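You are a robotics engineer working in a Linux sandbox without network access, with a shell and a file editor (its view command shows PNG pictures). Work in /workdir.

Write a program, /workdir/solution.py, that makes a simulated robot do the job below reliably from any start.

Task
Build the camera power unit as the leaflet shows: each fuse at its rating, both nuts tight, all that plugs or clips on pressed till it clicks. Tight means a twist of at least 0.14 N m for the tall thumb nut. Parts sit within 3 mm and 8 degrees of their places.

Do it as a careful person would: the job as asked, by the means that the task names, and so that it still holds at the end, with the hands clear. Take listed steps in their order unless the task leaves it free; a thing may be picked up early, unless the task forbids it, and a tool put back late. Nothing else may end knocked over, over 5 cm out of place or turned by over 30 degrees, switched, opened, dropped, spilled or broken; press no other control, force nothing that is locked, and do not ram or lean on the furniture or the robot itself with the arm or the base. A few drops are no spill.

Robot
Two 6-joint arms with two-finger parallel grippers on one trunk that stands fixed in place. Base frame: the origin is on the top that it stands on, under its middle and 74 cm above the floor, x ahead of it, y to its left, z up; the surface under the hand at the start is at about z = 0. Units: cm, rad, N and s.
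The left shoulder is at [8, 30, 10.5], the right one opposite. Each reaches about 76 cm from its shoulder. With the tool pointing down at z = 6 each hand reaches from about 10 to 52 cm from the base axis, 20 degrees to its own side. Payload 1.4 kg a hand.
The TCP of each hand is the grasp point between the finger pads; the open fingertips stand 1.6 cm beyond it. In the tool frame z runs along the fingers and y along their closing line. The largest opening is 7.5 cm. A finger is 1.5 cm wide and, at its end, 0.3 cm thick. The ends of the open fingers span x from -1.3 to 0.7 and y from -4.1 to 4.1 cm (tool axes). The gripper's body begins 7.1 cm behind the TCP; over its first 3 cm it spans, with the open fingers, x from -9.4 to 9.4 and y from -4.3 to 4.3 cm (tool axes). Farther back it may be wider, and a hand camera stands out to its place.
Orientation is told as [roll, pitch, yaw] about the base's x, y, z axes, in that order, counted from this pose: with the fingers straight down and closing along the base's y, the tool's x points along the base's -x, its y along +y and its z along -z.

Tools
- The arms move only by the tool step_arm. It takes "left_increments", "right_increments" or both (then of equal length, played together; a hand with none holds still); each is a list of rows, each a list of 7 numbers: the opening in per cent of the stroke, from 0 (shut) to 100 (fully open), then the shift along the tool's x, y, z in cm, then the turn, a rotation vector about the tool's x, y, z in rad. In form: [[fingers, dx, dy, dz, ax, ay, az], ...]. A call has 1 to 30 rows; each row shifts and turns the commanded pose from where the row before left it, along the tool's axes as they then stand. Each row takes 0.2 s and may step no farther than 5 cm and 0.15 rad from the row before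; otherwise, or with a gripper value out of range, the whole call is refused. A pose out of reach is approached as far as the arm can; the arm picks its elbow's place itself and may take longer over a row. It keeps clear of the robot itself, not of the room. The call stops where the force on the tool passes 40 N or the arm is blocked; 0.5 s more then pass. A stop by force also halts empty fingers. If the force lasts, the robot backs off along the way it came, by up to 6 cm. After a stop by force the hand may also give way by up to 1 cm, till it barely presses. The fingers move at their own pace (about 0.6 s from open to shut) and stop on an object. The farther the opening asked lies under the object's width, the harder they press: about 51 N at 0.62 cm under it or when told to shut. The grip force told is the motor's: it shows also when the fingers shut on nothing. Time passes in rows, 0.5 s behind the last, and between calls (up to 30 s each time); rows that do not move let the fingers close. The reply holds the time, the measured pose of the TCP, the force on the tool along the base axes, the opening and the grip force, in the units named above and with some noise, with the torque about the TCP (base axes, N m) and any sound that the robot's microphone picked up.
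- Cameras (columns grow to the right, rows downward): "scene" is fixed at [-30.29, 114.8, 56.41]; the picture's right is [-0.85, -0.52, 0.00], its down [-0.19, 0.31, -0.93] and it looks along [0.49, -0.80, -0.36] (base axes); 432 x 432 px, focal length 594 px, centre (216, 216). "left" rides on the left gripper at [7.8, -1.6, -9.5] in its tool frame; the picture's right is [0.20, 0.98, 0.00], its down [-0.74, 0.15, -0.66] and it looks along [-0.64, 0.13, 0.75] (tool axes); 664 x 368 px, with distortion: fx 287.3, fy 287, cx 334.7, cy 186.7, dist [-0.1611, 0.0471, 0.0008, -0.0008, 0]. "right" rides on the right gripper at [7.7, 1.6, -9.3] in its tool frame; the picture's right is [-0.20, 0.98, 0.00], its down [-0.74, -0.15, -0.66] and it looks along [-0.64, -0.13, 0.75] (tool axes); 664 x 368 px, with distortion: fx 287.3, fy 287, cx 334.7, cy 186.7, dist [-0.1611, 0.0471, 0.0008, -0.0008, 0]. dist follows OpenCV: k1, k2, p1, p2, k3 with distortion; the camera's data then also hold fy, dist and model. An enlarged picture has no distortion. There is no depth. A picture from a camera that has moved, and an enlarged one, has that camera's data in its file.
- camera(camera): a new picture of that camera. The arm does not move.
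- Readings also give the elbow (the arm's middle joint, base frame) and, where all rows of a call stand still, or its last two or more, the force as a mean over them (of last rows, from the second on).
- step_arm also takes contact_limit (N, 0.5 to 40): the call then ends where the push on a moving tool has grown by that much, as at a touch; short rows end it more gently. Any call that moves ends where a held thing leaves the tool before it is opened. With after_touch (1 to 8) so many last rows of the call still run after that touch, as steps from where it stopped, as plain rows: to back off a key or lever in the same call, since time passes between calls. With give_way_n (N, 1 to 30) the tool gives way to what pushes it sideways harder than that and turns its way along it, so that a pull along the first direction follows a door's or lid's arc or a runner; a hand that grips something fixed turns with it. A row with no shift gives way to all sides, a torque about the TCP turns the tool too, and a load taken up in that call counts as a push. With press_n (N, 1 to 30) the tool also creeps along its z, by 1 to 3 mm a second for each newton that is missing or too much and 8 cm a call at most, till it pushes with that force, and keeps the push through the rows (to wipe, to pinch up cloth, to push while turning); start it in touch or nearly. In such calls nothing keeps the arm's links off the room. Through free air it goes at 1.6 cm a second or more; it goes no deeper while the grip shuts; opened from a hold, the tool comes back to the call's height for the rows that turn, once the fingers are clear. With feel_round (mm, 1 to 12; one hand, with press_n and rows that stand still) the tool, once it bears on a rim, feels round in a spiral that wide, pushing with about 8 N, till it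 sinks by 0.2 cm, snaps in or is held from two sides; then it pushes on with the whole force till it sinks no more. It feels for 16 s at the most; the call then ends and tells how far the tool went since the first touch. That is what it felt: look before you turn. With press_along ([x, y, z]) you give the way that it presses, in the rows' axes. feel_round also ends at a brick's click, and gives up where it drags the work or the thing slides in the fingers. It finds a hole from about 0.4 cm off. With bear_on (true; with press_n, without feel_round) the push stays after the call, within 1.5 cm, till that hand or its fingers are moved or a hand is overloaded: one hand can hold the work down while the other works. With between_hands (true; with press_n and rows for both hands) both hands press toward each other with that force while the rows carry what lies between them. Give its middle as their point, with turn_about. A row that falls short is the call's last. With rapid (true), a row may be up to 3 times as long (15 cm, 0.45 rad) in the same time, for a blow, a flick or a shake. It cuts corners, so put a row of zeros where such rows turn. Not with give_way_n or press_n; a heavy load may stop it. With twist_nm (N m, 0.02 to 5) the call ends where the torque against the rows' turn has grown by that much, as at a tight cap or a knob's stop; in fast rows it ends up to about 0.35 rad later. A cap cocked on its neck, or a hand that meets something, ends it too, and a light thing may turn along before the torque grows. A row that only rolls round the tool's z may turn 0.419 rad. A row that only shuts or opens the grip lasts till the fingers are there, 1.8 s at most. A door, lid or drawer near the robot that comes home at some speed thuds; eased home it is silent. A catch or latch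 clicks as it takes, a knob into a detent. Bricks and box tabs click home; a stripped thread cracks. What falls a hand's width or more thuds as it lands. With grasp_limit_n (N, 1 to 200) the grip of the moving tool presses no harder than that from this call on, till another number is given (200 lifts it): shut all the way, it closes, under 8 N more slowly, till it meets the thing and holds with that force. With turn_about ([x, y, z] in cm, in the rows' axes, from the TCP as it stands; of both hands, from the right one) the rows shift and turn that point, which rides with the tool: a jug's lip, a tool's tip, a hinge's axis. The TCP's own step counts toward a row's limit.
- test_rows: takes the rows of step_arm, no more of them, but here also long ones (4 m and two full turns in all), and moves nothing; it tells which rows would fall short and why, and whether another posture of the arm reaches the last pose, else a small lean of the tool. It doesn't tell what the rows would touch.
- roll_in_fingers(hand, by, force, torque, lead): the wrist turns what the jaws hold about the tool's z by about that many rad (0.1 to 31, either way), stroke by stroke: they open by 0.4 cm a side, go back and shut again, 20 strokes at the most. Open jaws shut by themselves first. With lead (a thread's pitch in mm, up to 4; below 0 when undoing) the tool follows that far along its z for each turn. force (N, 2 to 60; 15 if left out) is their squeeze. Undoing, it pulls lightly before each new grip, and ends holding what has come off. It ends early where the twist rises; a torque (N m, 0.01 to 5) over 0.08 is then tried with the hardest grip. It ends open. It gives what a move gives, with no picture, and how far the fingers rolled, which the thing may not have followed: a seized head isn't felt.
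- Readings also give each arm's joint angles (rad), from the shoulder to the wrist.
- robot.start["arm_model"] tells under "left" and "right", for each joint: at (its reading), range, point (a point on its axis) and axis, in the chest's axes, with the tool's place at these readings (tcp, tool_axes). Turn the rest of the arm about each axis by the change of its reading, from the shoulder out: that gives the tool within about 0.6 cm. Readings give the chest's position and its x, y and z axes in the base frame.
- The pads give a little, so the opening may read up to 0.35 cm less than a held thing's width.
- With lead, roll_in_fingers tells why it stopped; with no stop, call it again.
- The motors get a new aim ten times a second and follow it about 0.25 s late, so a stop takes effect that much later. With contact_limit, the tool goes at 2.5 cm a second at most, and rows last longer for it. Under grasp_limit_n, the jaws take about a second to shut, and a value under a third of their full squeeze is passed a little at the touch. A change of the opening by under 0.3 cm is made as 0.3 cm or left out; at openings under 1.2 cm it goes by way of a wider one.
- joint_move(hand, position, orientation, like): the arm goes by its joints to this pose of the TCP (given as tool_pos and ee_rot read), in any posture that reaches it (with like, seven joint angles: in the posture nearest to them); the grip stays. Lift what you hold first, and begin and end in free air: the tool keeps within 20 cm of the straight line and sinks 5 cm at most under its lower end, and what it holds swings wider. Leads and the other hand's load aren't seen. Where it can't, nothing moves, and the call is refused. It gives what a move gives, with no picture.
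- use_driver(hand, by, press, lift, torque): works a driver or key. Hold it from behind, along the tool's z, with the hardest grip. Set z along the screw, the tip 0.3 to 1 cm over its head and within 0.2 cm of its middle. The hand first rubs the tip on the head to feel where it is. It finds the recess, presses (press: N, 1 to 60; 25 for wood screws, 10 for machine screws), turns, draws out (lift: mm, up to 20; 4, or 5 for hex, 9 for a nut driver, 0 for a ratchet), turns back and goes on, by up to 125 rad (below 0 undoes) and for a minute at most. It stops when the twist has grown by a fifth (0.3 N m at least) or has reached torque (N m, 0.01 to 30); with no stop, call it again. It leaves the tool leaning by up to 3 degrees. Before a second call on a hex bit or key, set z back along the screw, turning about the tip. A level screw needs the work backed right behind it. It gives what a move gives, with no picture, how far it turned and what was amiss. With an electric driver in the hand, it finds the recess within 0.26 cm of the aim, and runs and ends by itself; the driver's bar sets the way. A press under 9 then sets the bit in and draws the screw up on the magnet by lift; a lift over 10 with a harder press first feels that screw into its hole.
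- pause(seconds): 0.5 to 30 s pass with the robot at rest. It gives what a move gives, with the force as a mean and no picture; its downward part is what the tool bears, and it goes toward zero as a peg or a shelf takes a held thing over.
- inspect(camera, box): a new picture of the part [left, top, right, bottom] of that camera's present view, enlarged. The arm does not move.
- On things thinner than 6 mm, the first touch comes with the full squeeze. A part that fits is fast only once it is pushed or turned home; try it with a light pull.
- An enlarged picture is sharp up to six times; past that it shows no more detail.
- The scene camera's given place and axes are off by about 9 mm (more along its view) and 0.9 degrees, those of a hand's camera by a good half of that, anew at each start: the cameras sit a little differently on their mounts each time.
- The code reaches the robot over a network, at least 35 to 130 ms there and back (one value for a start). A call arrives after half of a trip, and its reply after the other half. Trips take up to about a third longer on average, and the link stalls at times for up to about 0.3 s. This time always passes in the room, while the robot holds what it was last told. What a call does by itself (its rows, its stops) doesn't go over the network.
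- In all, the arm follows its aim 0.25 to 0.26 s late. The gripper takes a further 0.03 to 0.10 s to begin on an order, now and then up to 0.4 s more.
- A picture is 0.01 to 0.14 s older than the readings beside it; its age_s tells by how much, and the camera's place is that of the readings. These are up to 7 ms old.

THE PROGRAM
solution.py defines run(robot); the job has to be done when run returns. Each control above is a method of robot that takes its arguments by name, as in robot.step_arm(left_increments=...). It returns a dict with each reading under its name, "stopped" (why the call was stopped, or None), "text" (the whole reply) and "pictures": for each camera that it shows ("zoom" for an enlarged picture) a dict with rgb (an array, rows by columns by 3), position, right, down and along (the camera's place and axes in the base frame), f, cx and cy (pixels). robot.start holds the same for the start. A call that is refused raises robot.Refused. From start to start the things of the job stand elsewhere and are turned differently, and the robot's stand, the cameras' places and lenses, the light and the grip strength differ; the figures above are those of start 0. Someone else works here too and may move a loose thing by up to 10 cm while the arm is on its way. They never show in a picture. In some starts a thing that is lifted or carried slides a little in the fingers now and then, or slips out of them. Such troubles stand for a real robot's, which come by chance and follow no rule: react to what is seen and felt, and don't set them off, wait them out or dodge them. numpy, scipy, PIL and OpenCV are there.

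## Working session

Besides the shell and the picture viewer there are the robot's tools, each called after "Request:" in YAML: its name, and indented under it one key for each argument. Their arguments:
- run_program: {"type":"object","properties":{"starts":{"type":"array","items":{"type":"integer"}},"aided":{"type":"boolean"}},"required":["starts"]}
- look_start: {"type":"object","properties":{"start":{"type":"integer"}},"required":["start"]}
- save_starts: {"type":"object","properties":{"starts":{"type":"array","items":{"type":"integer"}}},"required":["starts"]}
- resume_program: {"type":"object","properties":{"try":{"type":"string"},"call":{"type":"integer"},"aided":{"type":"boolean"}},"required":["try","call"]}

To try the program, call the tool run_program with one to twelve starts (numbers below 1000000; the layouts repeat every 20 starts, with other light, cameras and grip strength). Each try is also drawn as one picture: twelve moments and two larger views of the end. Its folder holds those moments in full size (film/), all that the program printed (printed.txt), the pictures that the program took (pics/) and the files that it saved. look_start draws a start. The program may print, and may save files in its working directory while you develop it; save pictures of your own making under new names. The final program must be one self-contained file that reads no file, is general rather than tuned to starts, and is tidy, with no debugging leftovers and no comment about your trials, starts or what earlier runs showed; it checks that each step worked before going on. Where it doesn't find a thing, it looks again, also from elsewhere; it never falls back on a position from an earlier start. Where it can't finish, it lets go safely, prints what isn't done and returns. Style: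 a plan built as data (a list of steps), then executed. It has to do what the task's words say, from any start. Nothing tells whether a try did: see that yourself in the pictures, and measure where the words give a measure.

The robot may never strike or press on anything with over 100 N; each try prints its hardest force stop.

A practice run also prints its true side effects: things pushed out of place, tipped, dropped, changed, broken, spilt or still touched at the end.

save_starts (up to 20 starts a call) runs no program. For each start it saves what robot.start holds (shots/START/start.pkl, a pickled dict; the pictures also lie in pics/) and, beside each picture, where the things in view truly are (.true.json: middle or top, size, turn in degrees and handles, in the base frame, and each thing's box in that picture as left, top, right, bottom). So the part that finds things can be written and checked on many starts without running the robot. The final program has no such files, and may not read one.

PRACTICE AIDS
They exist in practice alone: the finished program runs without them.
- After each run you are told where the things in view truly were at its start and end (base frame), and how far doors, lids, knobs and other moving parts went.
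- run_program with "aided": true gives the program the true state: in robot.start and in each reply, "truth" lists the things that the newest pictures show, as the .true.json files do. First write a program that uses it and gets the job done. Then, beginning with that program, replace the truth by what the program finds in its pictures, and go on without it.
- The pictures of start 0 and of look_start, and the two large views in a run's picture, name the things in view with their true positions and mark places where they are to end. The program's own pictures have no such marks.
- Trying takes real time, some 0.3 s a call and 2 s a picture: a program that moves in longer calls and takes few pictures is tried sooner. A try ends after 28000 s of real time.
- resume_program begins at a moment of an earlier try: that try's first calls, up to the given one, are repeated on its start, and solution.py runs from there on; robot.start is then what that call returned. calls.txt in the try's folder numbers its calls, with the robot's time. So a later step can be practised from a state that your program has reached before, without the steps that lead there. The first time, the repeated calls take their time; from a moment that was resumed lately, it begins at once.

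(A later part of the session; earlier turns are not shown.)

Request:
run_program:
  starts: [200,201,203,206,208,209,211,212,213,217,218,219]
  aided: true

```text
start 200: the program ran to its end; ended at 2412 s after 1425 calls; force stops 0; side effects: none; picture: runs/023_start200/film.png
truly, at the start (base frame, cm): supply module middle [46.3, 36.8, 2.3], turned 122.0 degrees; standby block battery middle [45.5, -12.0, 3.5], turned -90.0 degrees; purple blade fuse middle [36.0, 31.0, 1.9], turned -90.0 degrees; terminal block middle [20.1, 19.7, 0.6], turned -124.0 degrees; red blade fuse middle [32.3, 50.0, 0.3], turned -19.0 degrees; terminal block middle [24.3, 16.5, 1.2], turned -94.0 degrees; grey blade fuse middle [34.1, 24.6, 1.2], turned -95.0 degrees; terminal block middle [20.6, 32.9, 0.6], turned -81.0 degrees; orange blade fuse middle [33.4, 38.0, 1.2], turned 143.0 degrees; terminal block middle [30.0, 26.5, 2.2], turned -90.0 degrees; fuse guard middle [31.0, -14.4, 1.6], turned -90.0 degrees; plug-in relay middle [49.5, 3.3, 2.0], turned -52.0 degrees; round buzzer middle [42.8, -22.7, 1.9], turned 136.0 degrees; tall thumb nut middle [48.8, 21.6, 1.8], turned -82.0 degrees; tall thumb nut middle [43.0, 25.0, 2.9], turned -90.0 degrees; battery clip middle [53.2, -21.6, 2.0], turned 110.0 degrees
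truly, at the end (base frame, cm): supply module middle [41.1, 13.7, 2.9], turned -90.0 degrees; standby block battery middle [45.6, -12.0, 3.5], turned -90.0 degrees; terminal block middle [20.1, 19.7, 0.6], turned -124.0 degrees; terminal block middle [24.3, 16.5, 1.2], turned -94.0 degrees; grey blade fuse middle [38.2, 11.1, 2.4], turned 90.0 degrees; terminal block middle [20.6, 32.9, 0.6], turned -81.0 degrees; terminal block middle [30.1, 26.5, 2.2], turned -90.0 degrees; fuse guard middle [34.5, 13.2, 3.6], turned 90.0 degrees; plug-in relay middle [31.1, 4.2, 4.3], turned -88.0 degrees; round buzzer middle [36.0, -16.9, 2.7], turned 27.0 degrees; tamper contact middle [41.6, 4.1, 2.9], turned -90.0 degrees; tall thumb nut middle [42.3, 18.9, 3.7], turned 88.0 degrees; tall thumb nut middle [42.3, 8.7, 3.7], turned 170.0 degrees; orange t-shirt middle [46.1, 56.9, 4.5], its own corners (two of the hem, then the upper outer ends) [[50.5, 66.8, 0.2], [48.5, 63.5, 0.1], [42.1, 66.5, 3.0], [43.6, 66.6, 0.4]], the middle of its top edge [43.9, 51.0, 7.8], 12% lying open
[1331 3028] FAILED buzzer limit
[2025 4149] FAILED 2 A fuse limit
[2406 4899] FAILED fuse guard limit
[2412 4904] DONE relay*2

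start 201: the program ran to its end; ended at 2276 s after 1474 calls; force stops 2, the hardest at 44 N; side effects: none; picture: runs/023_start201/film.png
truly, at the start (base frame, cm): supply module middle [46.9, 26.9, 2.3], turned 28.0 degrees; standby block battery middle [45.5, -22.0, 3.5], turned -90.0 degrees; purple blade fuse middle [26.7, 18.2, 1.2], turned 138.0 degrees; terminal block middle [31.9, 39.8, 0.6], turned -141.0 degrees; red blade fuse middle [38.2, 26.1, 1.2], turned 51.0 degrees; grey blade fuse middle [39.4, 15.0, 1.2], turned -23.0 degrees; orange blade fuse middle [26.1, 23.7, 1.2], turned -118.0 degrees; terminal block middle [32.4, 14.5, 1.5], turned 60.0 degrees; fuse guard middle [42.4, -36.1, 1.6], turned 107.0 degrees; plug-in relay middle [35.0, -24.1, 2.0], turned 177.0 degrees; round buzzer middle [29.4, -25.7, 1.9], turned -75.0 degrees; tamper contact middle [31.6, -41.5, 0.6], turned 26.0 degrees; tall thumb nut middle [47.4, 11.9, 1.8], turned 109.0 degrees; tall thumb nut middle [43.0, 15.0, 2.9], turned -90.0 degrees; battery clip middle [52.3, -38.2, 1.8], turned 142.0 degrees; orange t-shirt middle [46.1, 46.9, 4.6], its own corners (two of the hem, then the upper outer ends) [[50.5, 56.8, 0.2], [48.5, 53.5, 0.1], [42.1, 56.5, 3.0], [43.6, 56.6, 0.4]], the middle of its top edge [43.9, 41.0, 7.8], 12% lying open
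truly, at the end (base frame, cm): supply module middle [41.3, 3.7, 2.9], turned -90.0 degrees; standby block battery middle [36.5, -11.4, 4.1], turned -90.0 degrees; terminal block middle [30.8, 4.8, 3.4], turned -90.0 degrees; terminal block middle [30.8, 8.2, 3.4], turned -91.0 degrees; fuse guard middle [34.6, 3.1, 3.6], turned 90.0 degrees; tamper contact middle [41.5, -6.0, 2.9], turned -90.0 degrees; tall thumb nut middle [42.4, 8.7, 4.2], turned -120.0 degrees; tall thumb nut middle [42.4, -1.5, 4.2], turned -154.0 degrees; battery clip middle [20.4, -10.1, 1.2], turned -150.0 degrees; orange t-shirt middle [46.1, 46.9, 4.6], its own corners (two of the hem, then the upper outer ends) [[50.5, 56.8, 0.2], [48.5, 53.5, 0.1], [42.1, 56.5, 3.0], [43.6, 56.6, 0.4]], the middle of its top edge [43.9, 41.0, 7.8], 12% lying open
[2270 4137] FAILED battery clip limit
[2276 4143] DONE stock:battery clip 2 A fuse*4 fuse guard*2

start 203: the program ran to its end; ended at 1470 s after 1074 calls; force stops 1, the hardest at 44 N; side effects: none; picture: runs/023_start203/film.png
truly, at the start (base frame, cm): supply module middle [53.4, 26.7, 2.2], turned -172.0 degrees; standby block battery middle [45.5, -22.0, 3.5], turned -90.0 degrees; terminal block middle [13.3, 13.9, 0.6], turned 120.0 degrees; red blade fuse middle [37.4, 36.8, 0.3], turned -177.0 degrees; grey blade fuse middle [36.0, 16.5, 1.9], turned -90.0 degrees; terminal block middle [38.4, 22.0, 1.5], turned 101.0 degrees; orange blade fuse middle [27.7, 25.0, 1.2], turned -24.0 degrees; terminal block middle [48.5, 3.9, 1.5], turned 154.0 degrees; fuse guard middle [42.4, -37.8, 1.6], turned -161.0 degrees; plug-in relay middle [35.5, -20.5, 3.0], turned -90.0 degrees; round buzzer middle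 [42.2, -32.0, 1.9], turned -112.0 degrees; tamper contact middle [29.7, -44.0, 0.6], turned -25.0 degrees; tall thumb nut middle [49.0, 15.0, 2.9], turned -90.0 degrees; tall thumb nut middle [41.6, 15.9, 1.8], turned 28.0 degrees; battery clip middle [48.9, -29.6, 2.1], turned 105.0 degrees; orange t-shirt middle [46.1, 46.9, 4.6], its own corners (two of the hem, then the upper outer ends) [[50.5, 56.8, 0.2], [48.5, 53.5, 0.1], [42.1, 56.5, 3.0], [43.6, 56.6, 0.4]], the middle of its top edge [43.9, 41.0, 7.8], 12% lying open
truly, at the end (base frame, cm): supply module middle [41.2, 3.7, 2.9], turned -90.0 degrees; standby block battery middle [36.5, -11.4, 4.1], turned -90.0 degrees; terminal block middle [30.7, 4.8, 3.4], turned -91.0 degrees; terminal block middle [30.7, -2.0, 3.4], turned -90.0 degrees; terminal block middle [30.7, 1.4, 3.4], turned -91.0 degrees; terminal block middle [30.7, 8.2, 3.4], turned -91.0 degrees; fuse guard middle [34.5, 3.1, 3.6], turned 90.0 degrees; plug-in relay middle [31.0, -5.7, 4.3], turned -91.0 degrees; round buzzer middle [35.1, -5.8, 3.2], turned -112.0 degrees; tamper contact middle [41.5, -6.0, 2.9], turned -90.0 degrees; tall thumb nut middle [42.3, -1.4, 4.2], turned -151.0 degrees; tall thumb nut middle [42.3, 8.8, 4.2], turned 86.0 degrees; battery clip middle [36.5, -11.4, 4.9], turned 91.0 degrees; orange t-shirt middle [46.1, 46.9, 4.5], its own corners (two of the hem, then the upper outer ends) [[50.5, 56.8, 0.2], [48.5, 53.5, 0.1], [42.1, 56.5, 3.0], [43.6, 56.6, 0.4]], the middle of its top edge [43.9, 41.0, 7.8], 12% lying open
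[ 765 2039] FAILED 10 A fuse limit
[1470 3502] DONE fuse guard*1

start 206: the program did not end by itself; ended at 206 s after 98 calls; force stops 0; side effects: none; picture: runs/023_start206/film.png
truly, at the start (base frame, cm): supply module middle [53.6, 28.2, 2.1], turned 92.0 degrees; standby block battery middle [45.5, -22.0, 3.5], turned -90.0 degrees; purple blade fuse middle [27.6, 22.9, 1.2], turned -68.0 degrees; terminal block middle [31.0, 34.0, 1.5], turned -29.0 degrees; red blade fuse middle [35.4, 33.7, 1.2], turned -15.0 degrees; terminal block middle [23.3, 18.0, 0.8], turned 124.0 degrees; grey blade fuse middle [40.5, 18.6, 1.2], turned -45.0 degrees; orange blade fuse middle [37.2, 27.6, 1.2], turned -167.0 degrees; terminal block middle [30.0, 16.5, 2.2], turned -90.0 degrees; fuse guard middle [29.4, -41.2, 1.3], turned -58.0 degrees; plug-in relay middle [49.0, -17.0, 2.0], turned 164.0 degrees; round buzzer middle [33.3, -30.1, 1.9], turned 149.0 degrees; tamper contact middle [39.2, -35.0, 1.5], turned 54.0 degrees; tall thumb nut middle [50.3, 14.3, 1.8], turned 3.0 degrees; tall thumb nut middle [45.1, 15.9, 1.8], turned 7.0 degrees; battery clip middle [47.5, -29.8, 2.1], turned -95.0 degrees
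truly, at the end (base frame, cm): supply module middle [53.6, 28.2, 2.1], turned 92.0 degrees; standby block battery middle [45.5, -22.0, 3.5], turned -90.0 degrees; purple blade fuse middle [27.6, 22.9, 1.2], turned -68.0 degrees; terminal block middle [31.0, 34.0, 1.5], turned -29.0 degrees; red blade fuse middle [35.4, 33.7, 1.2], turned -15.0 degrees; terminal block middle [23.3, 18.0, 0.8], turned 124.0 degrees; grey blade fuse middle [40.5, 18.6, 1.2], turned -45.0 degrees; terminal block middle [18.8, 6.9, 0.6], turned -60.0 degrees; orange blade fuse middle [37.2, 27.6, 1.2], turned -167.0 degrees; terminal block middle [30.0, 16.5, 2.2], turned -90.0 degrees; plug-in relay middle [49.0, -17.0, 2.0], turned 164.0 degrees; round buzzer middle [33.3, -30.1, 1.9], turned 149.0 degrees; tamper contact middle [39.2, -35.0, 1.5], turned 54.0 degrees; tall thumb nut middle [50.3, 14.3, 1.8], turned 3.0 degrees; tall thumb nut middle [45.1, 15.9, 1.8], turned 7.0 degrees; battery clip middle [47.5, -29.8, 2.1], turned -95.0 degrees

start 208: the program did not end by itself; ended at 96 s after 53 calls; force stops 0; side effects: none; picture: runs/023_start208/film.png
truly, at the start (base frame, cm): supply module middle [46.1, 32.1, 2.3], turned -180.0 degrees; standby block battery middle [49.3, -21.7, 3.5], turned -6.0 degrees; purple blade fuse middle [36.0, 21.0, 1.9], turned -90.0 degrees; terminal block middle [15.5, 12.5, 0.6], turned 102.0 degrees; red blade fuse middle [36.0, 30.0, 1.9], turned -90.0 degrees; terminal block middle [20.5, 13.8, 0.6], turned 154.0 degrees; grey blade fuse middle [32.8, 16.8, 1.2], turned 39.0 degrees; terminal block middle [27.2, 17.4, 1.5], turned -9.0 degrees; orange blade fuse middle [36.0, 25.5, 1.9], turned -90.0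 degrees; terminal block middle [51.3, 3.9, 1.5], turned 89.0 degrees; fuse guard middle [28.8, -25.5, 1.6], turned 119.0 degrees; plug-in relay middle [50.7, -11.1, 2.0], turned -177.0 degrees; round buzzer middle [39.6, -40.4, 1.0], turned 178.0 degrees; tall thumb nut middle [47.5, 2.2, 1.8], turned 161.0 degrees; tall thumb nut middle [45.5, 16.4, 1.8], turned 47.0 degrees; battery clip middle [50.6, -33.4, 2.1], turned 51.0 degrees
truly, at the end (base frame, cm): supply module middle [46.1, 32.1, 2.3], turned -180.0 degrees; standby block battery middle [49.3, -21.7, 3.5], turned -6.0 degrees; purple blade fuse middle [36.0, 21.0, 1.9], turned -90.0 degrees; terminal block middle [15.5, 12.5, 0.6], turned 102.0 degrees; red blade fuse middle [36.0, 30.0, 1.9], turned -90.0 degrees; terminal block middle [20.5, 13.8, 0.6], turned 154.0 degrees; grey blade fuse middle [32.8, 16.8, 1.2], turned 39.0 degrees; terminal block middle [27.2, 17.4, 1.5], turned -9.0 degrees; orange blade fuse middle [36.0, 25.5, 1.9], turned -90.0 degrees; terminal block middle [51.3, 3.9, 1.5], turned 89.0 degrees; fuse guard middle [28.8, -25.5, 1.6], turned 119.0 degrees; plug-in relay middle [50.7, -11.1, 2.0], turned -177.0 degrees; round buzzer middle [39.6, -40.4, 1.0], turned 178.0 degrees; tamper contact middle [25.8, -42.9, 0.6], turned -68.0 degrees; tall thumb nut middle [47.5, 2.2, 1.8], turned 161.0 degrees; tall thumb nut middle [45.5, 16.4, 1.8], turned 47.0 degrees

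start 209: the program ran to its end; ended at 2656 s after 1901 calls; force stops 1, the hardest at 42 N; side effects: none; picture: runs/023_start209/film.png
truly, at the start (base frame, cm): supply module middle [49.3, 31.9, 2.3], turned -143.0 degrees; standby block battery middle [48.5, -17.6, 3.5], turned 8.0 degrees; purple blade fuse middle [38.5, 27.5, 1.2], turned -56.0 degrees; terminal block middle [30.0, 37.9, 1.5], turned -120.0 degrees; red blade fuse middle [36.0, 35.0, 1.9], turned -90.0 degrees; terminal block middle [18.8, 18.1, 0.6], turned -147.0 degrees; grey blade fuse middle [36.0, 21.5, 1.9], turned -90.0 degrees; terminal block middle [19.0, 9.5, 0.6], turned 145.0 degrees; orange blade fuse middle [32.8, 30.5, 1.2], turned -91.0 degrees; terminal block middle [41.0, 18.5, 1.5], turned 97.0 degrees; fuse guard middle [28.6, -35.0, 0.7], turned 178.0 degrees; plug-in relay middle [50.0, -1.7, 2.0], turned -120.0 degrees; round buzzer middle [42.0, -35.6, 1.4], turned 161.0 degrees; tamper contact middle [42.9, -37.7, 0.6], turned 45.0 degrees; tall thumb nut middle [49.6, 21.8, 1.8], turned 131.0 degrees; tall thumb nut middle [41.1, 22.9, 1.8], turned 19.0 degrees
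truly, at the end (base frame, cm): supply module middle [41.2, 8.8, 2.9], turned -90.0 degrees; standby block battery middle [36.6, -6.3, 4.1], turned -90.0 degrees; terminal block middle [30.8, 6.4, 3.4], turned -91.0 degrees; terminal block middle [30.8, 9.8, 3.4], turned -90.0 degrees; terminal block middle [30.8, 13.2, 3.4], turned -91.0 degrees; orange blade fuse middle [32.7, 31.0, 1.2], turned -53.0 degrees; terminal block middle [30.8, 3.0, 3.4], turned -92.0 degrees; fuse guard middle [34.6, 8.1, 3.6], turned 90.0 degrees; plug-in relay middle [31.1, -0.8, 4.3], turned -89.0 degrees; round buzzer middle [35.2, -0.8, 3.2], turned -101.0 degrees; tamper contact middle [41.6, -1.0, 2.9], turned -90.0 degrees; tall thumb nut middle [42.4, 13.8, 4.2], turned -84.0 degrees; tall thumb nut middle [42.4, 3.6, 4.2], turned -160.0 degrees; battery clip middle [36.6, -6.4, 4.9], turned 90.0 degrees; orange t-shirt middle [46.1, 51.9, 4.6], its own corners (two of the hem, then the upper outer ends) [[50.5, 61.8, 0.2], [48.5, 58.5, 0.1], [42.1, 61.5, 3.0], [43.6, 61.6, 0.4]], the middle of its top edge [43.9, 46.0, 7.8], 12% lying open
[1863 3511] FAILED 5 A fuse limit
[2656 4938] DONE stock:buzzer stock:battery clip stock:2 A fuse buzzer*4 3 A fuse*1 2 A fuse*5 fuse guard*1

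start 211: the program ran to its end; ended at 2059 s after 1586 calls; force stops 1, the hardest at 40 N; side effects: none; picture: runs/023_start211/film.png
truly, at the start (base frame, cm): supply module middle [36.2, 24.2, 2.3], turned 71.0 degrees; standby block battery middle [40.5, -22.0, 3.5], turned -90.0 degrees; purple blade fuse middle [28.9, 27.5, 1.2], turned -7.0 degrees; terminal block middle [20.8, 23.2, 1.5], turned -114.0 degrees; red blade fuse middle [29.8, 34.7, 0.9], turned -150.0 degrees; grey blade fuse middle [31.9, 13.8, 1.2], turned -98.0 degrees; orange blade fuse middle [29.1, 29.8, 1.2], turned 175.0 degrees; terminal block middle [43.7, 8.6, 1.5], turned -174.0 degrees; fuse guard middle [23.3, -38.2, 1.6], turned 88.0 degrees; plug-in relay middle [26.9, -21.2, 2.0], turned -104.0 degrees; round buzzer middle [34.1, -41.2, 1.0], turned 15.0 degrees; tamper contact middle [35.5, -34.9, 1.5], turned -154.0 degrees; tall thumb nut middle [44.0, 15.0, 2.9], turned -90.0 degrees; tall thumb nut middle [38.0, 15.0, 2.9], turned -90.0 degrees; battery clip middle [47.2, -31.9, 1.9], turned 6.0 degrees; orange t-shirt middle [41.1, 46.9, 4.6], its own corners (two of the hem, then the upper outer ends) [[45.5, 56.8, 0.2], [43.5, 53.5, 0.1], [37.1, 56.5, 3.0], [38.6, 56.6, 0.4]], the middle of its top edge [38.9, 41.0, 7.8], 12% lying open
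truly, at the end (base frame, cm): supply module middle [36.0, 3.7, 2.9], turned -90.0 degrees; standby block battery middle [31.5, -11.4, 4.1], turned -90.0 degrees; purple blade fuse middle [28.6, 27.6, 1.2], turned -1.0 degrees; terminal block middle [25.7, 8.2, 3.4], turned -91.0 degrees; terminal block middle [25.7, -2.0, 3.4], turned -89.0 degrees; terminal block middle [25.7, 4.8, 3.4], turned -92.0 degrees; terminal block middle [25.7, 1.4, 3.4], turned -91.0 degrees; fuse guard middle [29.5, 3.1, 3.6], turned -91.0 degrees; plug-in relay middle [26.0, -5.8, 4.3], turned -90.0 degrees; round buzzer middle [30.1, -5.8, 3.2], turned 62.0 degrees; tamper contact middle [36.5, -6.0, 2.9], turned -90.0 degrees; tall thumb nut middle [37.3, -1.4, 4.2], turned -149.0 degrees; tall thumb nut middle [37.3, 8.8, 4.2], turned -133.0 degrees; battery clip middle [31.5, -11.4, 4.9], turned 90.0 degrees; orange t-shirt middle [41.1, 46.9, 4.6], its own corners (two of the hem, then the upper outer ends) [[45.5, 56.8, 0.2], [43.5, 53.5, 0.1], [37.1, 56.5, 3.0], [38.6, 56.6, 0.4]], the middle of its top edge [38.9, 41.0, 7.8], 12% lying open
[ 856 1829] FAILED 3 A fuse limit
[2059 4039] DONE relay*2 10 A fuse*1 2 A fuse*2 5 A fuse*5 fuse guard*4 terminal block*14

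start 212: the program did not end by itself; ended at 113 s after 56 calls; force stops 0; side effects: none; picture: runs/023_start212/film.png
truly, at the start (base frame, cm): supply module middle [43.6, 32.2, 2.2], turned -164.0 degrees; standby block battery middle [32.6, -16.8, 3.5], turned 174.0 degrees; purple blade fuse middle [20.2, 26.1, 2.1], turned -82.0 degrees; terminal block middle [23.4, 25.3, 1.5], turned 158.0 degrees; terminal block middle [17.2, 22.1, 1.5], turned 38.0 degrees; fuse guard middle [21.1, -34.7, 1.5], turned 93.0 degrees; round buzzer middle [34.6, -32.4, 1.9], turned -170.0 degrees; tamper contact middle [27.9, -31.7, 1.5], turned -96.0 degrees; tall thumb nut middle [39.0, 20.0, 2.9], turned -90.0 degrees; tall thumb nut middle [33.0, 20.0, 2.9], turned -90.0 degrees; battery clip middle [38.8, -27.5, 2.1], turned 33.0 degrees; orange t-shirt middle [36.1, 51.9, 4.6], its own corners (two of the hem, then the upper outer ends) [[40.5, 61.8, 0.2], [38.5, 58.5, 0.1], [32.1, 61.5, 3.0], [33.6, 61.6, 0.4]], the middle of its top edge [33.9, 46.0, 7.8], 12% lying open; power unit leaflet middle [53.3, 3.0, 13.3], turned -90.0 degrees; blue job board middle [29.0, 3.0, 1.1], turned -90.0 degrees; power unit chassis middle [26.5, 3.0, 2.1], turned -90.0 degrees
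truly, at the end (base frame, cm): supply module middle [43.6, 32.2, 2.2], turned -164.0 degrees; standby block battery middle [32.6, -16.8, 3.5], turned 174.0 degrees; purple blade fuse middle [20.2, 26.1, 2.1], turned -82.0 degrees; terminal block middle [23.4, 25.3, 1.5], turned 158.0 degrees; terminal block middle [10.5, 16.0, 0.6], turned 4.0 degrees; grey blade fuse middle [26.5, 18.1, 1.2], turned -5.0 degrees; terminal block middle [17.2, 22.1, 1.5], turned 38.0 degrees; terminal block middle [37.6, -3.9, 1.5], turned -175.0 degrees; fuse guard middle [21.1, -34.7, 1.5], turned 93.0 degrees; round buzzer middle [34.6, -32.4, 1.9], turned -170.0 degrees; tamper contact middle [27.9, -31.7, 1.5], turned -96.0 degrees; tall thumb nut middle [39.0, 20.0, 2.9], turned -90.0 degrees; tall thumb nut middle [33.0, 20.0, 2.9], turned -90.0 degrees; battery clip middle [38.8, -27.5, 2.1], turned 33.0 degrees; power unit chassis middle [26.5, 3.0, 2.1], turned -90.0 degrees; blue job board middle [29.0, 3.0, 1.1], turned -90.0 degrees

start 213: the program did not end by itself; ended at 92 s after 53 calls; force stops 0; side effects: none; picture: runs/023_start213/film.png
truly, at the start (base frame, cm): supply module middle [50.4, 28.8, 2.3], turned -89.0 degrees; standby block battery middle [45.5, -22.0, 3.5], turned -90.0 degrees; purple blade fuse middle [26.4, 18.9, 1.2], turned -126.0 degrees; terminal block middle [13.4, 17.3, 0.6], turned -5.0 degrees; red blade fuse middle [33.5, 29.5, 1.2], turned 73.0 degrees; terminal block middle [33.5, 37.5, 0.6], turned 5.0 degrees; grey blade fuse middle [32.7, 15.2, 1.2], turned 78.0 degrees; terminal block middle [15.9, 12.8, 0.6], turned -172.0 degrees; orange blade fuse middle [36.0, 25.5, 1.9], turned -90.0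 degrees; terminal block middle [50.6, 10.3, 1.5], turned 149.0 degrees; fuse guard middle [29.0, -27.5, 2.4], turned -90.0 degrees; plug-in relay middle [35.5, -20.5, 3.0], turned -90.0 degrees; round buzzer middle [44.0, -31.3, 1.9], turned 113.0 degrees; tamper contact middle [32.6, -36.1, 1.5], turned -87.0 degrees; tall thumb nut middle [49.0, 15.0, 2.9], turned -90.0 degrees; tall thumb nut middle [38.3, 16.3, 1.8], turned 66.0 degrees
truly, at the end (base frame, cm): supply module middle [50.4, 28.8, 2.3], turned -89.0 degrees; standby block battery middle [45.5, -22.0, 3.5], turned -90.0 degrees; purple blade fuse middle [26.4, 18.9, 1.2], turned -126.0 degrees; terminal block middle [13.4, 17.3, 0.6], turned -5.0 degrees; grey blade fuse middle [32.7, 15.2, 1.2], turned 78.0 degrees; terminal block middle [15.9, 12.8, 0.6], turned -172.0 degrees; orange blade fuse middle [36.0, 25.5, 1.9], turned -90.0 degrees; terminal block middle [50.6, 10.3, 1.5], turned 149.0 degrees; fuse guard middle [29.0, -27.5, 2.4], turned -90.0 degrees; plug-in relay middle [35.5, -20.5, 3.0], turned -90.0 degrees; round buzzer middle [44.0, -31.3, 1.9], turned 113.0 degrees; tamper contact middle [32.6, -36.1, 1.5], turned -87.0 degrees; tall thumb nut middle [49.0, 15.0, 2.9], turned -90.0 degrees; tall thumb nut middle [38.3, 16.3, 1.8], turned 66.0 degrees; battery clip middle [47.4, -36.6, 2.1], turned 48.0 degrees; power unit chassis middle [36.5, -2.0, 2.1], turned -90.0 degrees

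start 217: the program did not end by itself; ended at 108 s after 55 calls; force stops 0; side effects: none; picture: runs/023_start217/film.png
truly, at the start (base frame, cm): supply module middle [41.5, 30.0, 2.3], turned -90.0 degrees; standby block battery middle [40.5, -17.0, 3.5], turned -90.0 degrees; purple blade fuse middle [31.0, 26.0, 1.9], turned -90.0 degrees; terminal block middle [20.7, 12.5, 1.5], turned 163.0 degrees; red blade fuse middle [31.0, 35.0, 1.9], turned -90.0 degrees; grey blade fuse middle [32.4, 19.7, 1.2], turned 50.0 degrees; terminal block middle [17.7, 24.3, 0.6], turned -28.0 degrees; orange blade fuse middle [31.0, 30.5, 1.9], turned -90.0 degrees; terminal block middle [43.5, -0.7, 1.5], turned -47.0 degrees; plug-in relay middle [44.6, -7.3, 2.0], turned -100.0 degrees; round buzzer middle [35.9, -29.6, 1.9], turned 122.0 degrees; tamper contact middle [33.2, -39.3, 0.6], turned 109.0 degrees; tall thumb nut middle [45.2, 6.8, 1.8], turned -149.0 degrees; tall thumb nut middle [40.5, 21.5, 1.8], turned 29.0 degrees; battery clip middle [45.1, -27.8, 2.1], turned -91.0 degrees; orange t-shirt middle [41.1, 51.9, 4.6], its own corners (two of the hem, then the upper outer ends) [[45.5, 61.8, 0.2], [43.5, 58.5, 0.1], [37.1, 61.5, 3.0], [38.6, 61.6, 0.4]], the middle of its top edge [38.9, 46.0, 7.8], 12% lying open
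truly, at the end (base frame, cm): supply module middle [41.5, 30.0, 2.3], turned -90.0 degrees; standby block battery middle [40.5, -17.0, 3.5], turned -90.0 degrees; purple blade fuse middle [31.0, 26.0, 1.9], turned -90.0 degrees; terminal block middle [20.7, 12.5, 1.5], turned 163.0 degrees; red blade fuse middle [31.0, 35.0, 1.9], turned -90.0 degrees; terminal block middle [12.6, 18.0, 0.6], turned 24.0 degrees; grey blade fuse middle [32.4, 19.7, 1.2], turned 50.0 degrees; terminal block middle [17.7, 24.3, 0.6], turned -28.0 degrees; orange blade fuse middle [31.0, 30.5, 1.9], turned -90.0 degrees; terminal block middle [43.5, -0.7, 1.5], turned -47.0 degrees; fuse guard middle [24.8, -29.2, 1.6], turned -82.0 degrees; plug-in relay middle [44.6, -7.3, 2.0], turned -100.0 degrees; round buzzer middle [35.9, -29.6, 1.9], turned 122.0 degrees; tamper contact middle [33.2, -39.3, 0.6], turned 109.0 degrees; tall thumb nut middle [45.2, 6.8, 1.8], turned -149.0 degrees; tall thumb nut middle [40.5, 21.5, 1.8], turned 29.0 degrees

start 218: the program ran to its end; ended at 1785 s after 1379 calls; force stops 1, the hardest at 40 N; side effects: none; picture: runs/023_start218/film.png
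truly, at the start (base frame, cm): supply module middle [46.3, 29.8, 2.3], turned 154.0 degrees; standby block battery middle [42.3, -21.7, 3.5], turned -4.0 degrees; purple blade fuse middle [32.9, 22.5, 1.2], turned -108.0 degrees; terminal block middle [7.5, 10.0, 0.6], turned -38.0 degrees; red blade fuse middle [36.0, 30.0, 1.9], turned -90.0 degrees; terminal block middle [19.6, 8.0, 0.6], turned 158.0 degrees; grey blade fuse middle [31.9, 17.7, 1.2], turned 170.0 degrees; terminal block middle [15.1, 9.2, 0.6], turned 92.0 degrees; orange blade fuse middle [25.7, 24.6, 1.2], turned 42.0 degrees; terminal block middle [30.4, 14.1, 1.5], turned 108.0 degrees; fuse guard middle [29.0, -27.5, 2.4], turned -90.0 degrees; plug-in relay middle [35.5, -20.5, 3.0], turned -90.0 degrees; round buzzer middle [35.4, -40.4, 1.0], turned -177.0 degrees; tamper contact middle [41.5, -33.1, 1.5], turned -19.0 degrees; tall thumb nut middle [49.9, 11.7, 1.8], turned 80.0 degrees; tall thumb nut middle [41.7, 15.0, 1.8], turned 108.0 degrees
truly, at the end (base frame, cm): supply module middle [41.1, 3.7, 2.9], turned -90.0 degrees; standby block battery middle [36.5, -11.4, 4.1], turned -90.0 degrees; terminal block middle [30.7, -2.0, 3.4], turned -90.0 degrees; terminal block middle [30.7, 4.8, 3.4], turned -89.0 degrees; grey blade fuse middle [32.3, 2.4, 2.4], turned 93.0 degrees; terminal block middle [30.7, 1.4, 3.4], turned -90.0 degrees; terminal block middle [30.7, 8.2, 3.4], turned -90.0 degrees; fuse guard middle [34.5, 3.1, 3.6], turned 90.0 degrees; plug-in relay middle [31.0, -5.8, 4.3], turned -90.0 degrees; round buzzer middle [35.1, -5.8, 3.2], turned 33.0 degrees; tamper contact middle [41.5, -6.0, 2.9], turned -90.0 degrees; tall thumb nut middle [42.3,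 8.8, 4.2], turned 85.0 degrees; tall thumb nut middle [42.3, -1.4, 4.2], turned -40.0 degrees; battery clip middle [36.5, -11.4, 4.9], turned 90.0 degrees; orange t-shirt middle [46.1, 46.9, 4.6], its own corners (two of the hem, then the upper outer ends) [[50.5, 56.8, 0.2], [48.5, 53.5, 0.1], [42.1, 56.5, 3.0], [43.6, 56.6, 0.4]], the middle of its top edge [43.9, 41.0, 7.8], 12% lying open
[ 868 2194] FAILED 2 A fuse limit
[1785 4091] DONE stock:5 A fuse terminal block*1

start 219: the program ran to its end; ended at 2469 s after 1831 calls; force stops 2, the hardest at 40 N; side effects: none; picture: runs/023_start219/film.png
truly, at the start (base frame, cm): supply module middle [45.0, 30.9, 2.3], turned 167.0 degrees; standby block battery middle [45.5, -22.0, 3.5], turned -90.0 degrees; purple blade fuse middle [26.2, 22.4, 1.2], turned -149.0 degrees; terminal block middle [33.7, 31.2, 1.5], turned -99.0 degrees; red blade fuse middle [34.6, 28.2, 1.2], turned -121.0 degrees; terminal block middle [13.5, 9.2, 0.6], turned -150.0 degrees; grey blade fuse middle [39.7, 18.2, 1.2], turned 94.0 degrees; terminal block middle [19.0, 1.6, 0.6], turned 113.0 degrees; orange blade fuse middle [33.7, 24.5, 1.2], turned -104.0 degrees; terminal block middle [50.2, -3.5, 1.5], turned 175.0 degrees; fuse guard middle [29.2, -37.5, 1.6], turned -60.0 degrees; plug-in relay middle [50.2, -12.2, 2.0], turned -115.0 degrees; round buzzer middle [38.7, -32.3, 1.9], turned 127.0 degrees; tamper contact middle [28.5, -28.0, 1.5], turned 68.0 degrees; tall thumb nut middle [47.7, 17.8, 1.8], turned -167.0 degrees; tall thumb nut middle [43.0, 15.0, 2.9], turned -90.0 degrees
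truly, at the end (base frame, cm): supply module middle [41.2, 3.6, 2.9], turned -90.0 degrees; standby block battery middle [36.5, -11.4, 4.1], turned -90.0 degrees; terminal block middle [30.7, 1.3, 3.4], turned -90.0 degrees; red blade fuse middle [34.3, 28.1, 1.2], turned -113.0 degrees; terminal block middle [30.7, -2.1, 3.4], turned -90.0 degrees; grey blade fuse middle [19.6, -8.9, 0.3], turned -149.0 degrees; terminal block middle [30.7, 4.7, 3.4], turned -90.0 degrees; terminal block middle [30.7, 8.1, 3.4], turned -90.0 degrees; fuse guard middle [34.5, 3.0, 3.6], turned 89.0 degrees; plug-in relay middle [31.0, -5.9, 4.3], turned -90.0 degrees; round buzzer middle [35.1, -5.9, 3.2], turned 126.0 degrees; tamper contact middle [41.5, -6.1, 2.9], turned -90.0 degrees; tall thumb nut middle [42.3, 8.7, 4.2], turned 155.0 degrees; tall thumb nut middle [42.3, -1.5, 4.2], turned -152.0 degrees; battery clip middle [36.5, -11.5, 4.9], turned 89.0 degrees; orange t-shirt middle [46.1, 46.9, 4.5], its own corners (two of the hem, then the upper outer ends) [[50.5, 56.8, 0.2], [48.5, 53.5, 0.1], [42.1, 56.5, 3.0], [43.6, 56.6, 0.4]], the middle of its top edge [43.9, 41.0, 7.8], 12% lying open
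[1193 2646] FAILED 10 A fuse limit
[1472 3286] FAILED 2 A fuse limit
[2469 4947] DONE stock:battery clip thumb nut*1 relay*1 tamper contact*1 3 A fuse*1 5 A fuse*1 fuse guard*2 terminal block*1 terminal block*2
```

```bash
cd /workdir; ls; ls runs | tail -15; wc -l src/*.py
```

```text
dev
pics
runs
shots
solution.py
src
start0
v
021_start5
021_start6
022_start2
023_start200
023_start201
023_start203
023_start206
023_start208
023_start209
023_start211
023_start212
023_start213
023_start217
023_start218
023_start219
   128 src/a_geom.py
   170 src/b_solid.py
    90 src/c_bench.py
    86 src/c_parts.py
   201 src/d_vision.py
   161 src/d_vision2.py
    30 src/d_vision3.py
   116 src/e_arm.py
   310 src/f_move.py
   191 src/g_scene.py
   233 src/h_grasp.py
   196 src/i_look.py
   378 src/j_hands.py
    31 src/k_job.py
  2321 total
```

```bash
cd /workdir; for s in 206 208 212 213 217; do echo "== $s"; ls runs/023_start$s | head; tail -n 5 runs/023_start$s/printed.txt | cut -c1-250; tail -n 3 runs/023_start$s/log.txt | cut -c1-200; tail -n 2 runs/023_start$s/calls.txt | cut -c1-200; done
```

```text
== 206
calls.txt
film
film.png
log.txt
pics
printed.txt
solution.py
[ 205 483] anchor left 0.48 905 [ 0.03 -0.05 -0.04 -0. -0. -0. ]
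[ 205 484] ratings [0.86 0.93 0.84 0.57 0.46 0.51 0.5 0.94 0.94 0.85 0.75 0.55 0.77 0.87 0.93 0.58] 0.15378588438034058
[ 205 484] ===== supply module call 98
97 205.4 s camera
98 205.6 s inspect
== 208
calls.txt
film
film.png
log.txt
pics
printed.txt
solution.py
[ 96 174] stock thumb nut 1.5 [ 9.04 18.46 1.88]
[ 96 182] suspect supply module [ 9.8 35.4 2.6] 2 1.04
[ 96 182] stock supply module 1.04 [ 9.67 34.08 2.34]
52 95.8 s step_arm
53 95.9 s camera
== 212
calls.txt
film
film.png
log.txt
pics
printed.txt
solution.py
[ 108 136] anchor left 0.66 793 [ 0.02 0.07 0.13 -0. 0. 0. ]
[ 113 142] anchor left 0.47 860 [ 0.1 -0.01 -0.05 -0. -0.01 -0. ]
[ 113 142] survey 16
55 113.1 s step_arm
56 113.2 s camera
== 213
calls.txt
film
film.png
log.txt
pics
printed.txt
solution.py
[ 92 157] stock thumb nut 1.37 [12.5 16.97 2.88]
[ 92 161] suspect supply module [13.1 30.9 3.52] 2 0.9
[ 92 161] stock supply module 0.9 [14.05 30.83 2.19]
52 91.8 s step_arm
53 91.9 s camera
== 217
calls.txt
film
film.png
log.txt
pics
printed.txt
solution.py
[ 108 168] stock relay 1.1 [ 13.15 -10.26 1.93]
[ 108 176] suspect terminal block [-13.9 21.3 0.9] 2 1.71
[ 108 176] stock terminal block 1.71 [-13.77 21.29 0.67]
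54 108.2 s step_arm
55 108.3 s camera
```

```bash
cd /workdir; cat /sys/fs/cgroup/memory.events 2>/dev/null; cat /sys/fs/cgroup/memory.max /sys/fs/cgroup/memory.peak 2>/dev/null; free -m; nproc; df -h /workdir | tail -1; du -sh runs; cat dev/t_run.py dev/t_full.py dev/t1.py; cat src/k_job.py
```

```text
               total        used        free      shared  buff/cache   available
Mem:            3984         377        3593          13         251        3606
Swap:              0           0           0
2
/dev/vda        252G  6.8G   75G   9% /
5.0G	runs
import pickle,time,traceback
np.set_printoptions(precision=2,suppress=True,linewidth=200)
SAY=print;LOG=open('log.txt','w')
def print(*a,**k): note('PRINT',*a)
T0=time.time();ROBOT=[]
def note(*things):
    t=max(a.reply['time_s'] for a in ROBOT[0].arms) if ROBOT else 0
    line=' '.join(map(str,(f'[{t:4.0f} {time.time()-T0:4.0f}]',*things))).replace('np.float64','')
    LOG.write(re.sub(r'  +',' ',line)+'\n');LOG.flush()
    if things[0] in('DONE','FAILED'): SAY(line)
def pack(v,tag):
    d={k:x for k,x in v.__dict__.items() if k not in('arm','own','found','rgb','valid','oddities')}
    d.update(side=v.arm.side,tag=tag,rgb=np.clip(v.rgb*0.8,0,255).astype('u1'),valid=np.packbits(v.valid),gap=getattr(v,'gap',v.arm.gap),hand=v.own[0][1] if v.own else None,others=[at for _,at in v.own[1:]])
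    return d
def keep(view,part,at,tag):
    d=pack(view,tag);d.update(name=part.name,part_at=at,time=max(a.reply['time_s'] for a in ROBOT[0].arms));KEPT.append(d)
def dump(w,extra={}):
    pickle.dump(dict(V=KEPT,**extra,parts=[(p.name,p.at) for p in w.scene.parts],
        link={a.side:a.linkage.__dict__ for a in w.arms}),open('views.pkl','wb'))
exec_=None
NAMES={'supply module':MODULE,'standby block battery':BATTERY,'purple blade fuse':FUSES[3],'red blade fuse':FUSES[10],'grey blade fuse':FUSES[2],'orange blade fuse':FUSES[5],
 'terminal block':TERMINAL,'fuse guard':GUARD,'plug-in relay':RELAY,'round buzzer':BUZZER,'tamper contact':TAMPER,'tall thumb nut':NUT,'battery clip':CLIP}
class Spy:
    def __init__(s,robot):
        s.r=robot;s.start=robot.start;s.Refused=robot.Refused;s.things=[];s.now=[];s.n=0;s.add(robot.start)
    def add(s,reply):
        if reply.get('truth'): s.now=reply['truth']
        for t in reply.get('truth') or []:
            c=np.array(t.get('centre',t.get('top',[0,0,0])))
            s.things=[u for u in s.things if u['name']!=t['name'] or (t['name'] in('terminal block','tall thumb nut') and norm(np.array(u['centre'])-c)>0.5)]+[t]
    def __getattr__(s,name):
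        def call(**k):
            r=getattr(s.r,name)(**k);s.n+=1;s.add(r);return r
        return call
def to_bench(w):
    off=np.mean([nudged(a.linkage.foot,a.linkage.errors[:6])@inv(a.foot) for a in w.arms],0)[:3,3]
    return np.array([min((-26.5,-31.5,-36.5),key=lambda x:abs(x-off[0])),min((2,-3,-8),key=lambda x:abs(x-off[1])),0])
_keep=keep
def keep(view,part,at,tag):
    w=ROBOT[0];T=[t for t in w.robot.now if NAMES.get(t['name']) is part.kind]
    if T:
        e=[apply(at,part.body.middle)-np.array(t['centre'])-to_bench(w) for t in T];k=np.argmin(np.linalg.norm(e,axis=1))
        if norm(e[k])>0.3: note('   OFF',tag,e[k],'tilt',T[k].get('tilt'))
    if tag!='hand' or len(KEPT)%3==0: _keep(view,part,at,tag)
    del KEPT[:-250]
_note=note
def note(*a):
    if a[0]=='survey': EXTRA.setdefault('survey',[pack(v,'survey') for v in a[2]]);a=a[:2]
    _note(*a)
EXTRA={}
def run(robot):
    spy=Spy(robot);w=Worker(spy);ROBOT.append(w);w.limit=time.time()+1500;summary=[]
    try:
        w.get_bearings();w.take_stock();EXTRA.update(stock=[p.at for p in w.scene.parts],truth=list(spy.things),off=to_bench(w))
        for p in w.scene.parts:
            e=[norm(p.middle-np.array(t['centre'])-to_bench(w)) for t in spy.things if NAMES.get(t['name']) is p.kind and p.at is not None]
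            if min(e,default=9)>0.8: note('STOCK wrong',p.name,None if p.at is None else p.middle);summary.append('stock:'+p.name)
        plan=make_plan(w.read_ratings())
        for i,step in enumerate(plan):
            if i in SKIP: continue
            part=w.scene.loose(step.part);note('=====',step.part,'call',spy.n);w.limit=time.time()+LIMIT;t=time.time()
            try: w.bring(part,shift(step.seat));note('OK',step.part,part.misses,round(time.time()-t));summary+=[f'{step.part}*{part.misses}']*(part.misses>0)
            except Exception as e:
                note('FAILED',step.part,e if isinstance(e,(Trouble,TimeoutError)) else traceback.format_exc()[-700:]);part.seated=True;w.recover()
                if any(a.load for a in w.arms) or time.time()-T0>TOTAL: break
        w.withdraw();note('DONE',*summary)
    except Exception: note('FAILED',traceback.format_exc()[-700:])
    finally: dump(w,EXTRA)
_loc=Worker.locate
def locate(self,part,*a):
    if time.time()>self.limit: raise TimeoutError('limit')
    _loc(self,part,*a)
Worker.locate=locate
_screw=Worker.screw_down
Worker.screw_down=lambda s,part,seat: _screw(s,part,seat) if SCREW(s) else None
SKIP=();LIMIT=600;TOTAL=4500;SCREW=lambda w: to_bench(w)[1]==-8
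# ======================================================================== the job

Step = collections.namedtuple("Step", "part seat")


def make_plan(ratings):
    """The steps of the leaflet in their order: which part goes to which seat in the chassis."""
    return [Step("supply module", (4.6, 5.7, FLOOR_TOP)),
            *(Step("thumb nut", (x, y, FLOOR_TOP + 0.2)) for x, y in STUDS),
            Step("relay", (-5.5, -3.8, 2.9)),
            Step("buzzer", (-1.4, -3.8, 2.9)),
            Step("tamper contact", (5.0, -4.0, 2.4)),
            *(Step(f"{amps} A fuse", (FUSE_X, y, 3.3)) for amps, y in zip(ratings, ROW_Y)),
            Step("fuse guard", (FUSE_X, 5.1, PCB_TOP)),
            *(Step("terminal block", (TERMINAL_X, y, 3.0)) for y in ROW_Y),
            Step("battery", (0.0, -9.4, FLOOR_TOP)),
            Step("battery clip", (0.0, -9.4, 6.68))]


def run(robot):
    worker, plan = Worker(robot), None
    try:
        worker.get_bearings()
        worker.take_stock()
        plan = make_plan(worker.read_ratings())
        while plan:
            worker.bring(worker.scene.loose(plan[0].part), shift(plan[0].seat))
            print(f"{plan.pop(0).part}: in place")
    except Trouble as trouble:
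        print(f"Stopped: {trouble}. Not done:", ", ".join(step.part for step in plan) if plan else "all of the job")
    worker.withdraw()
```

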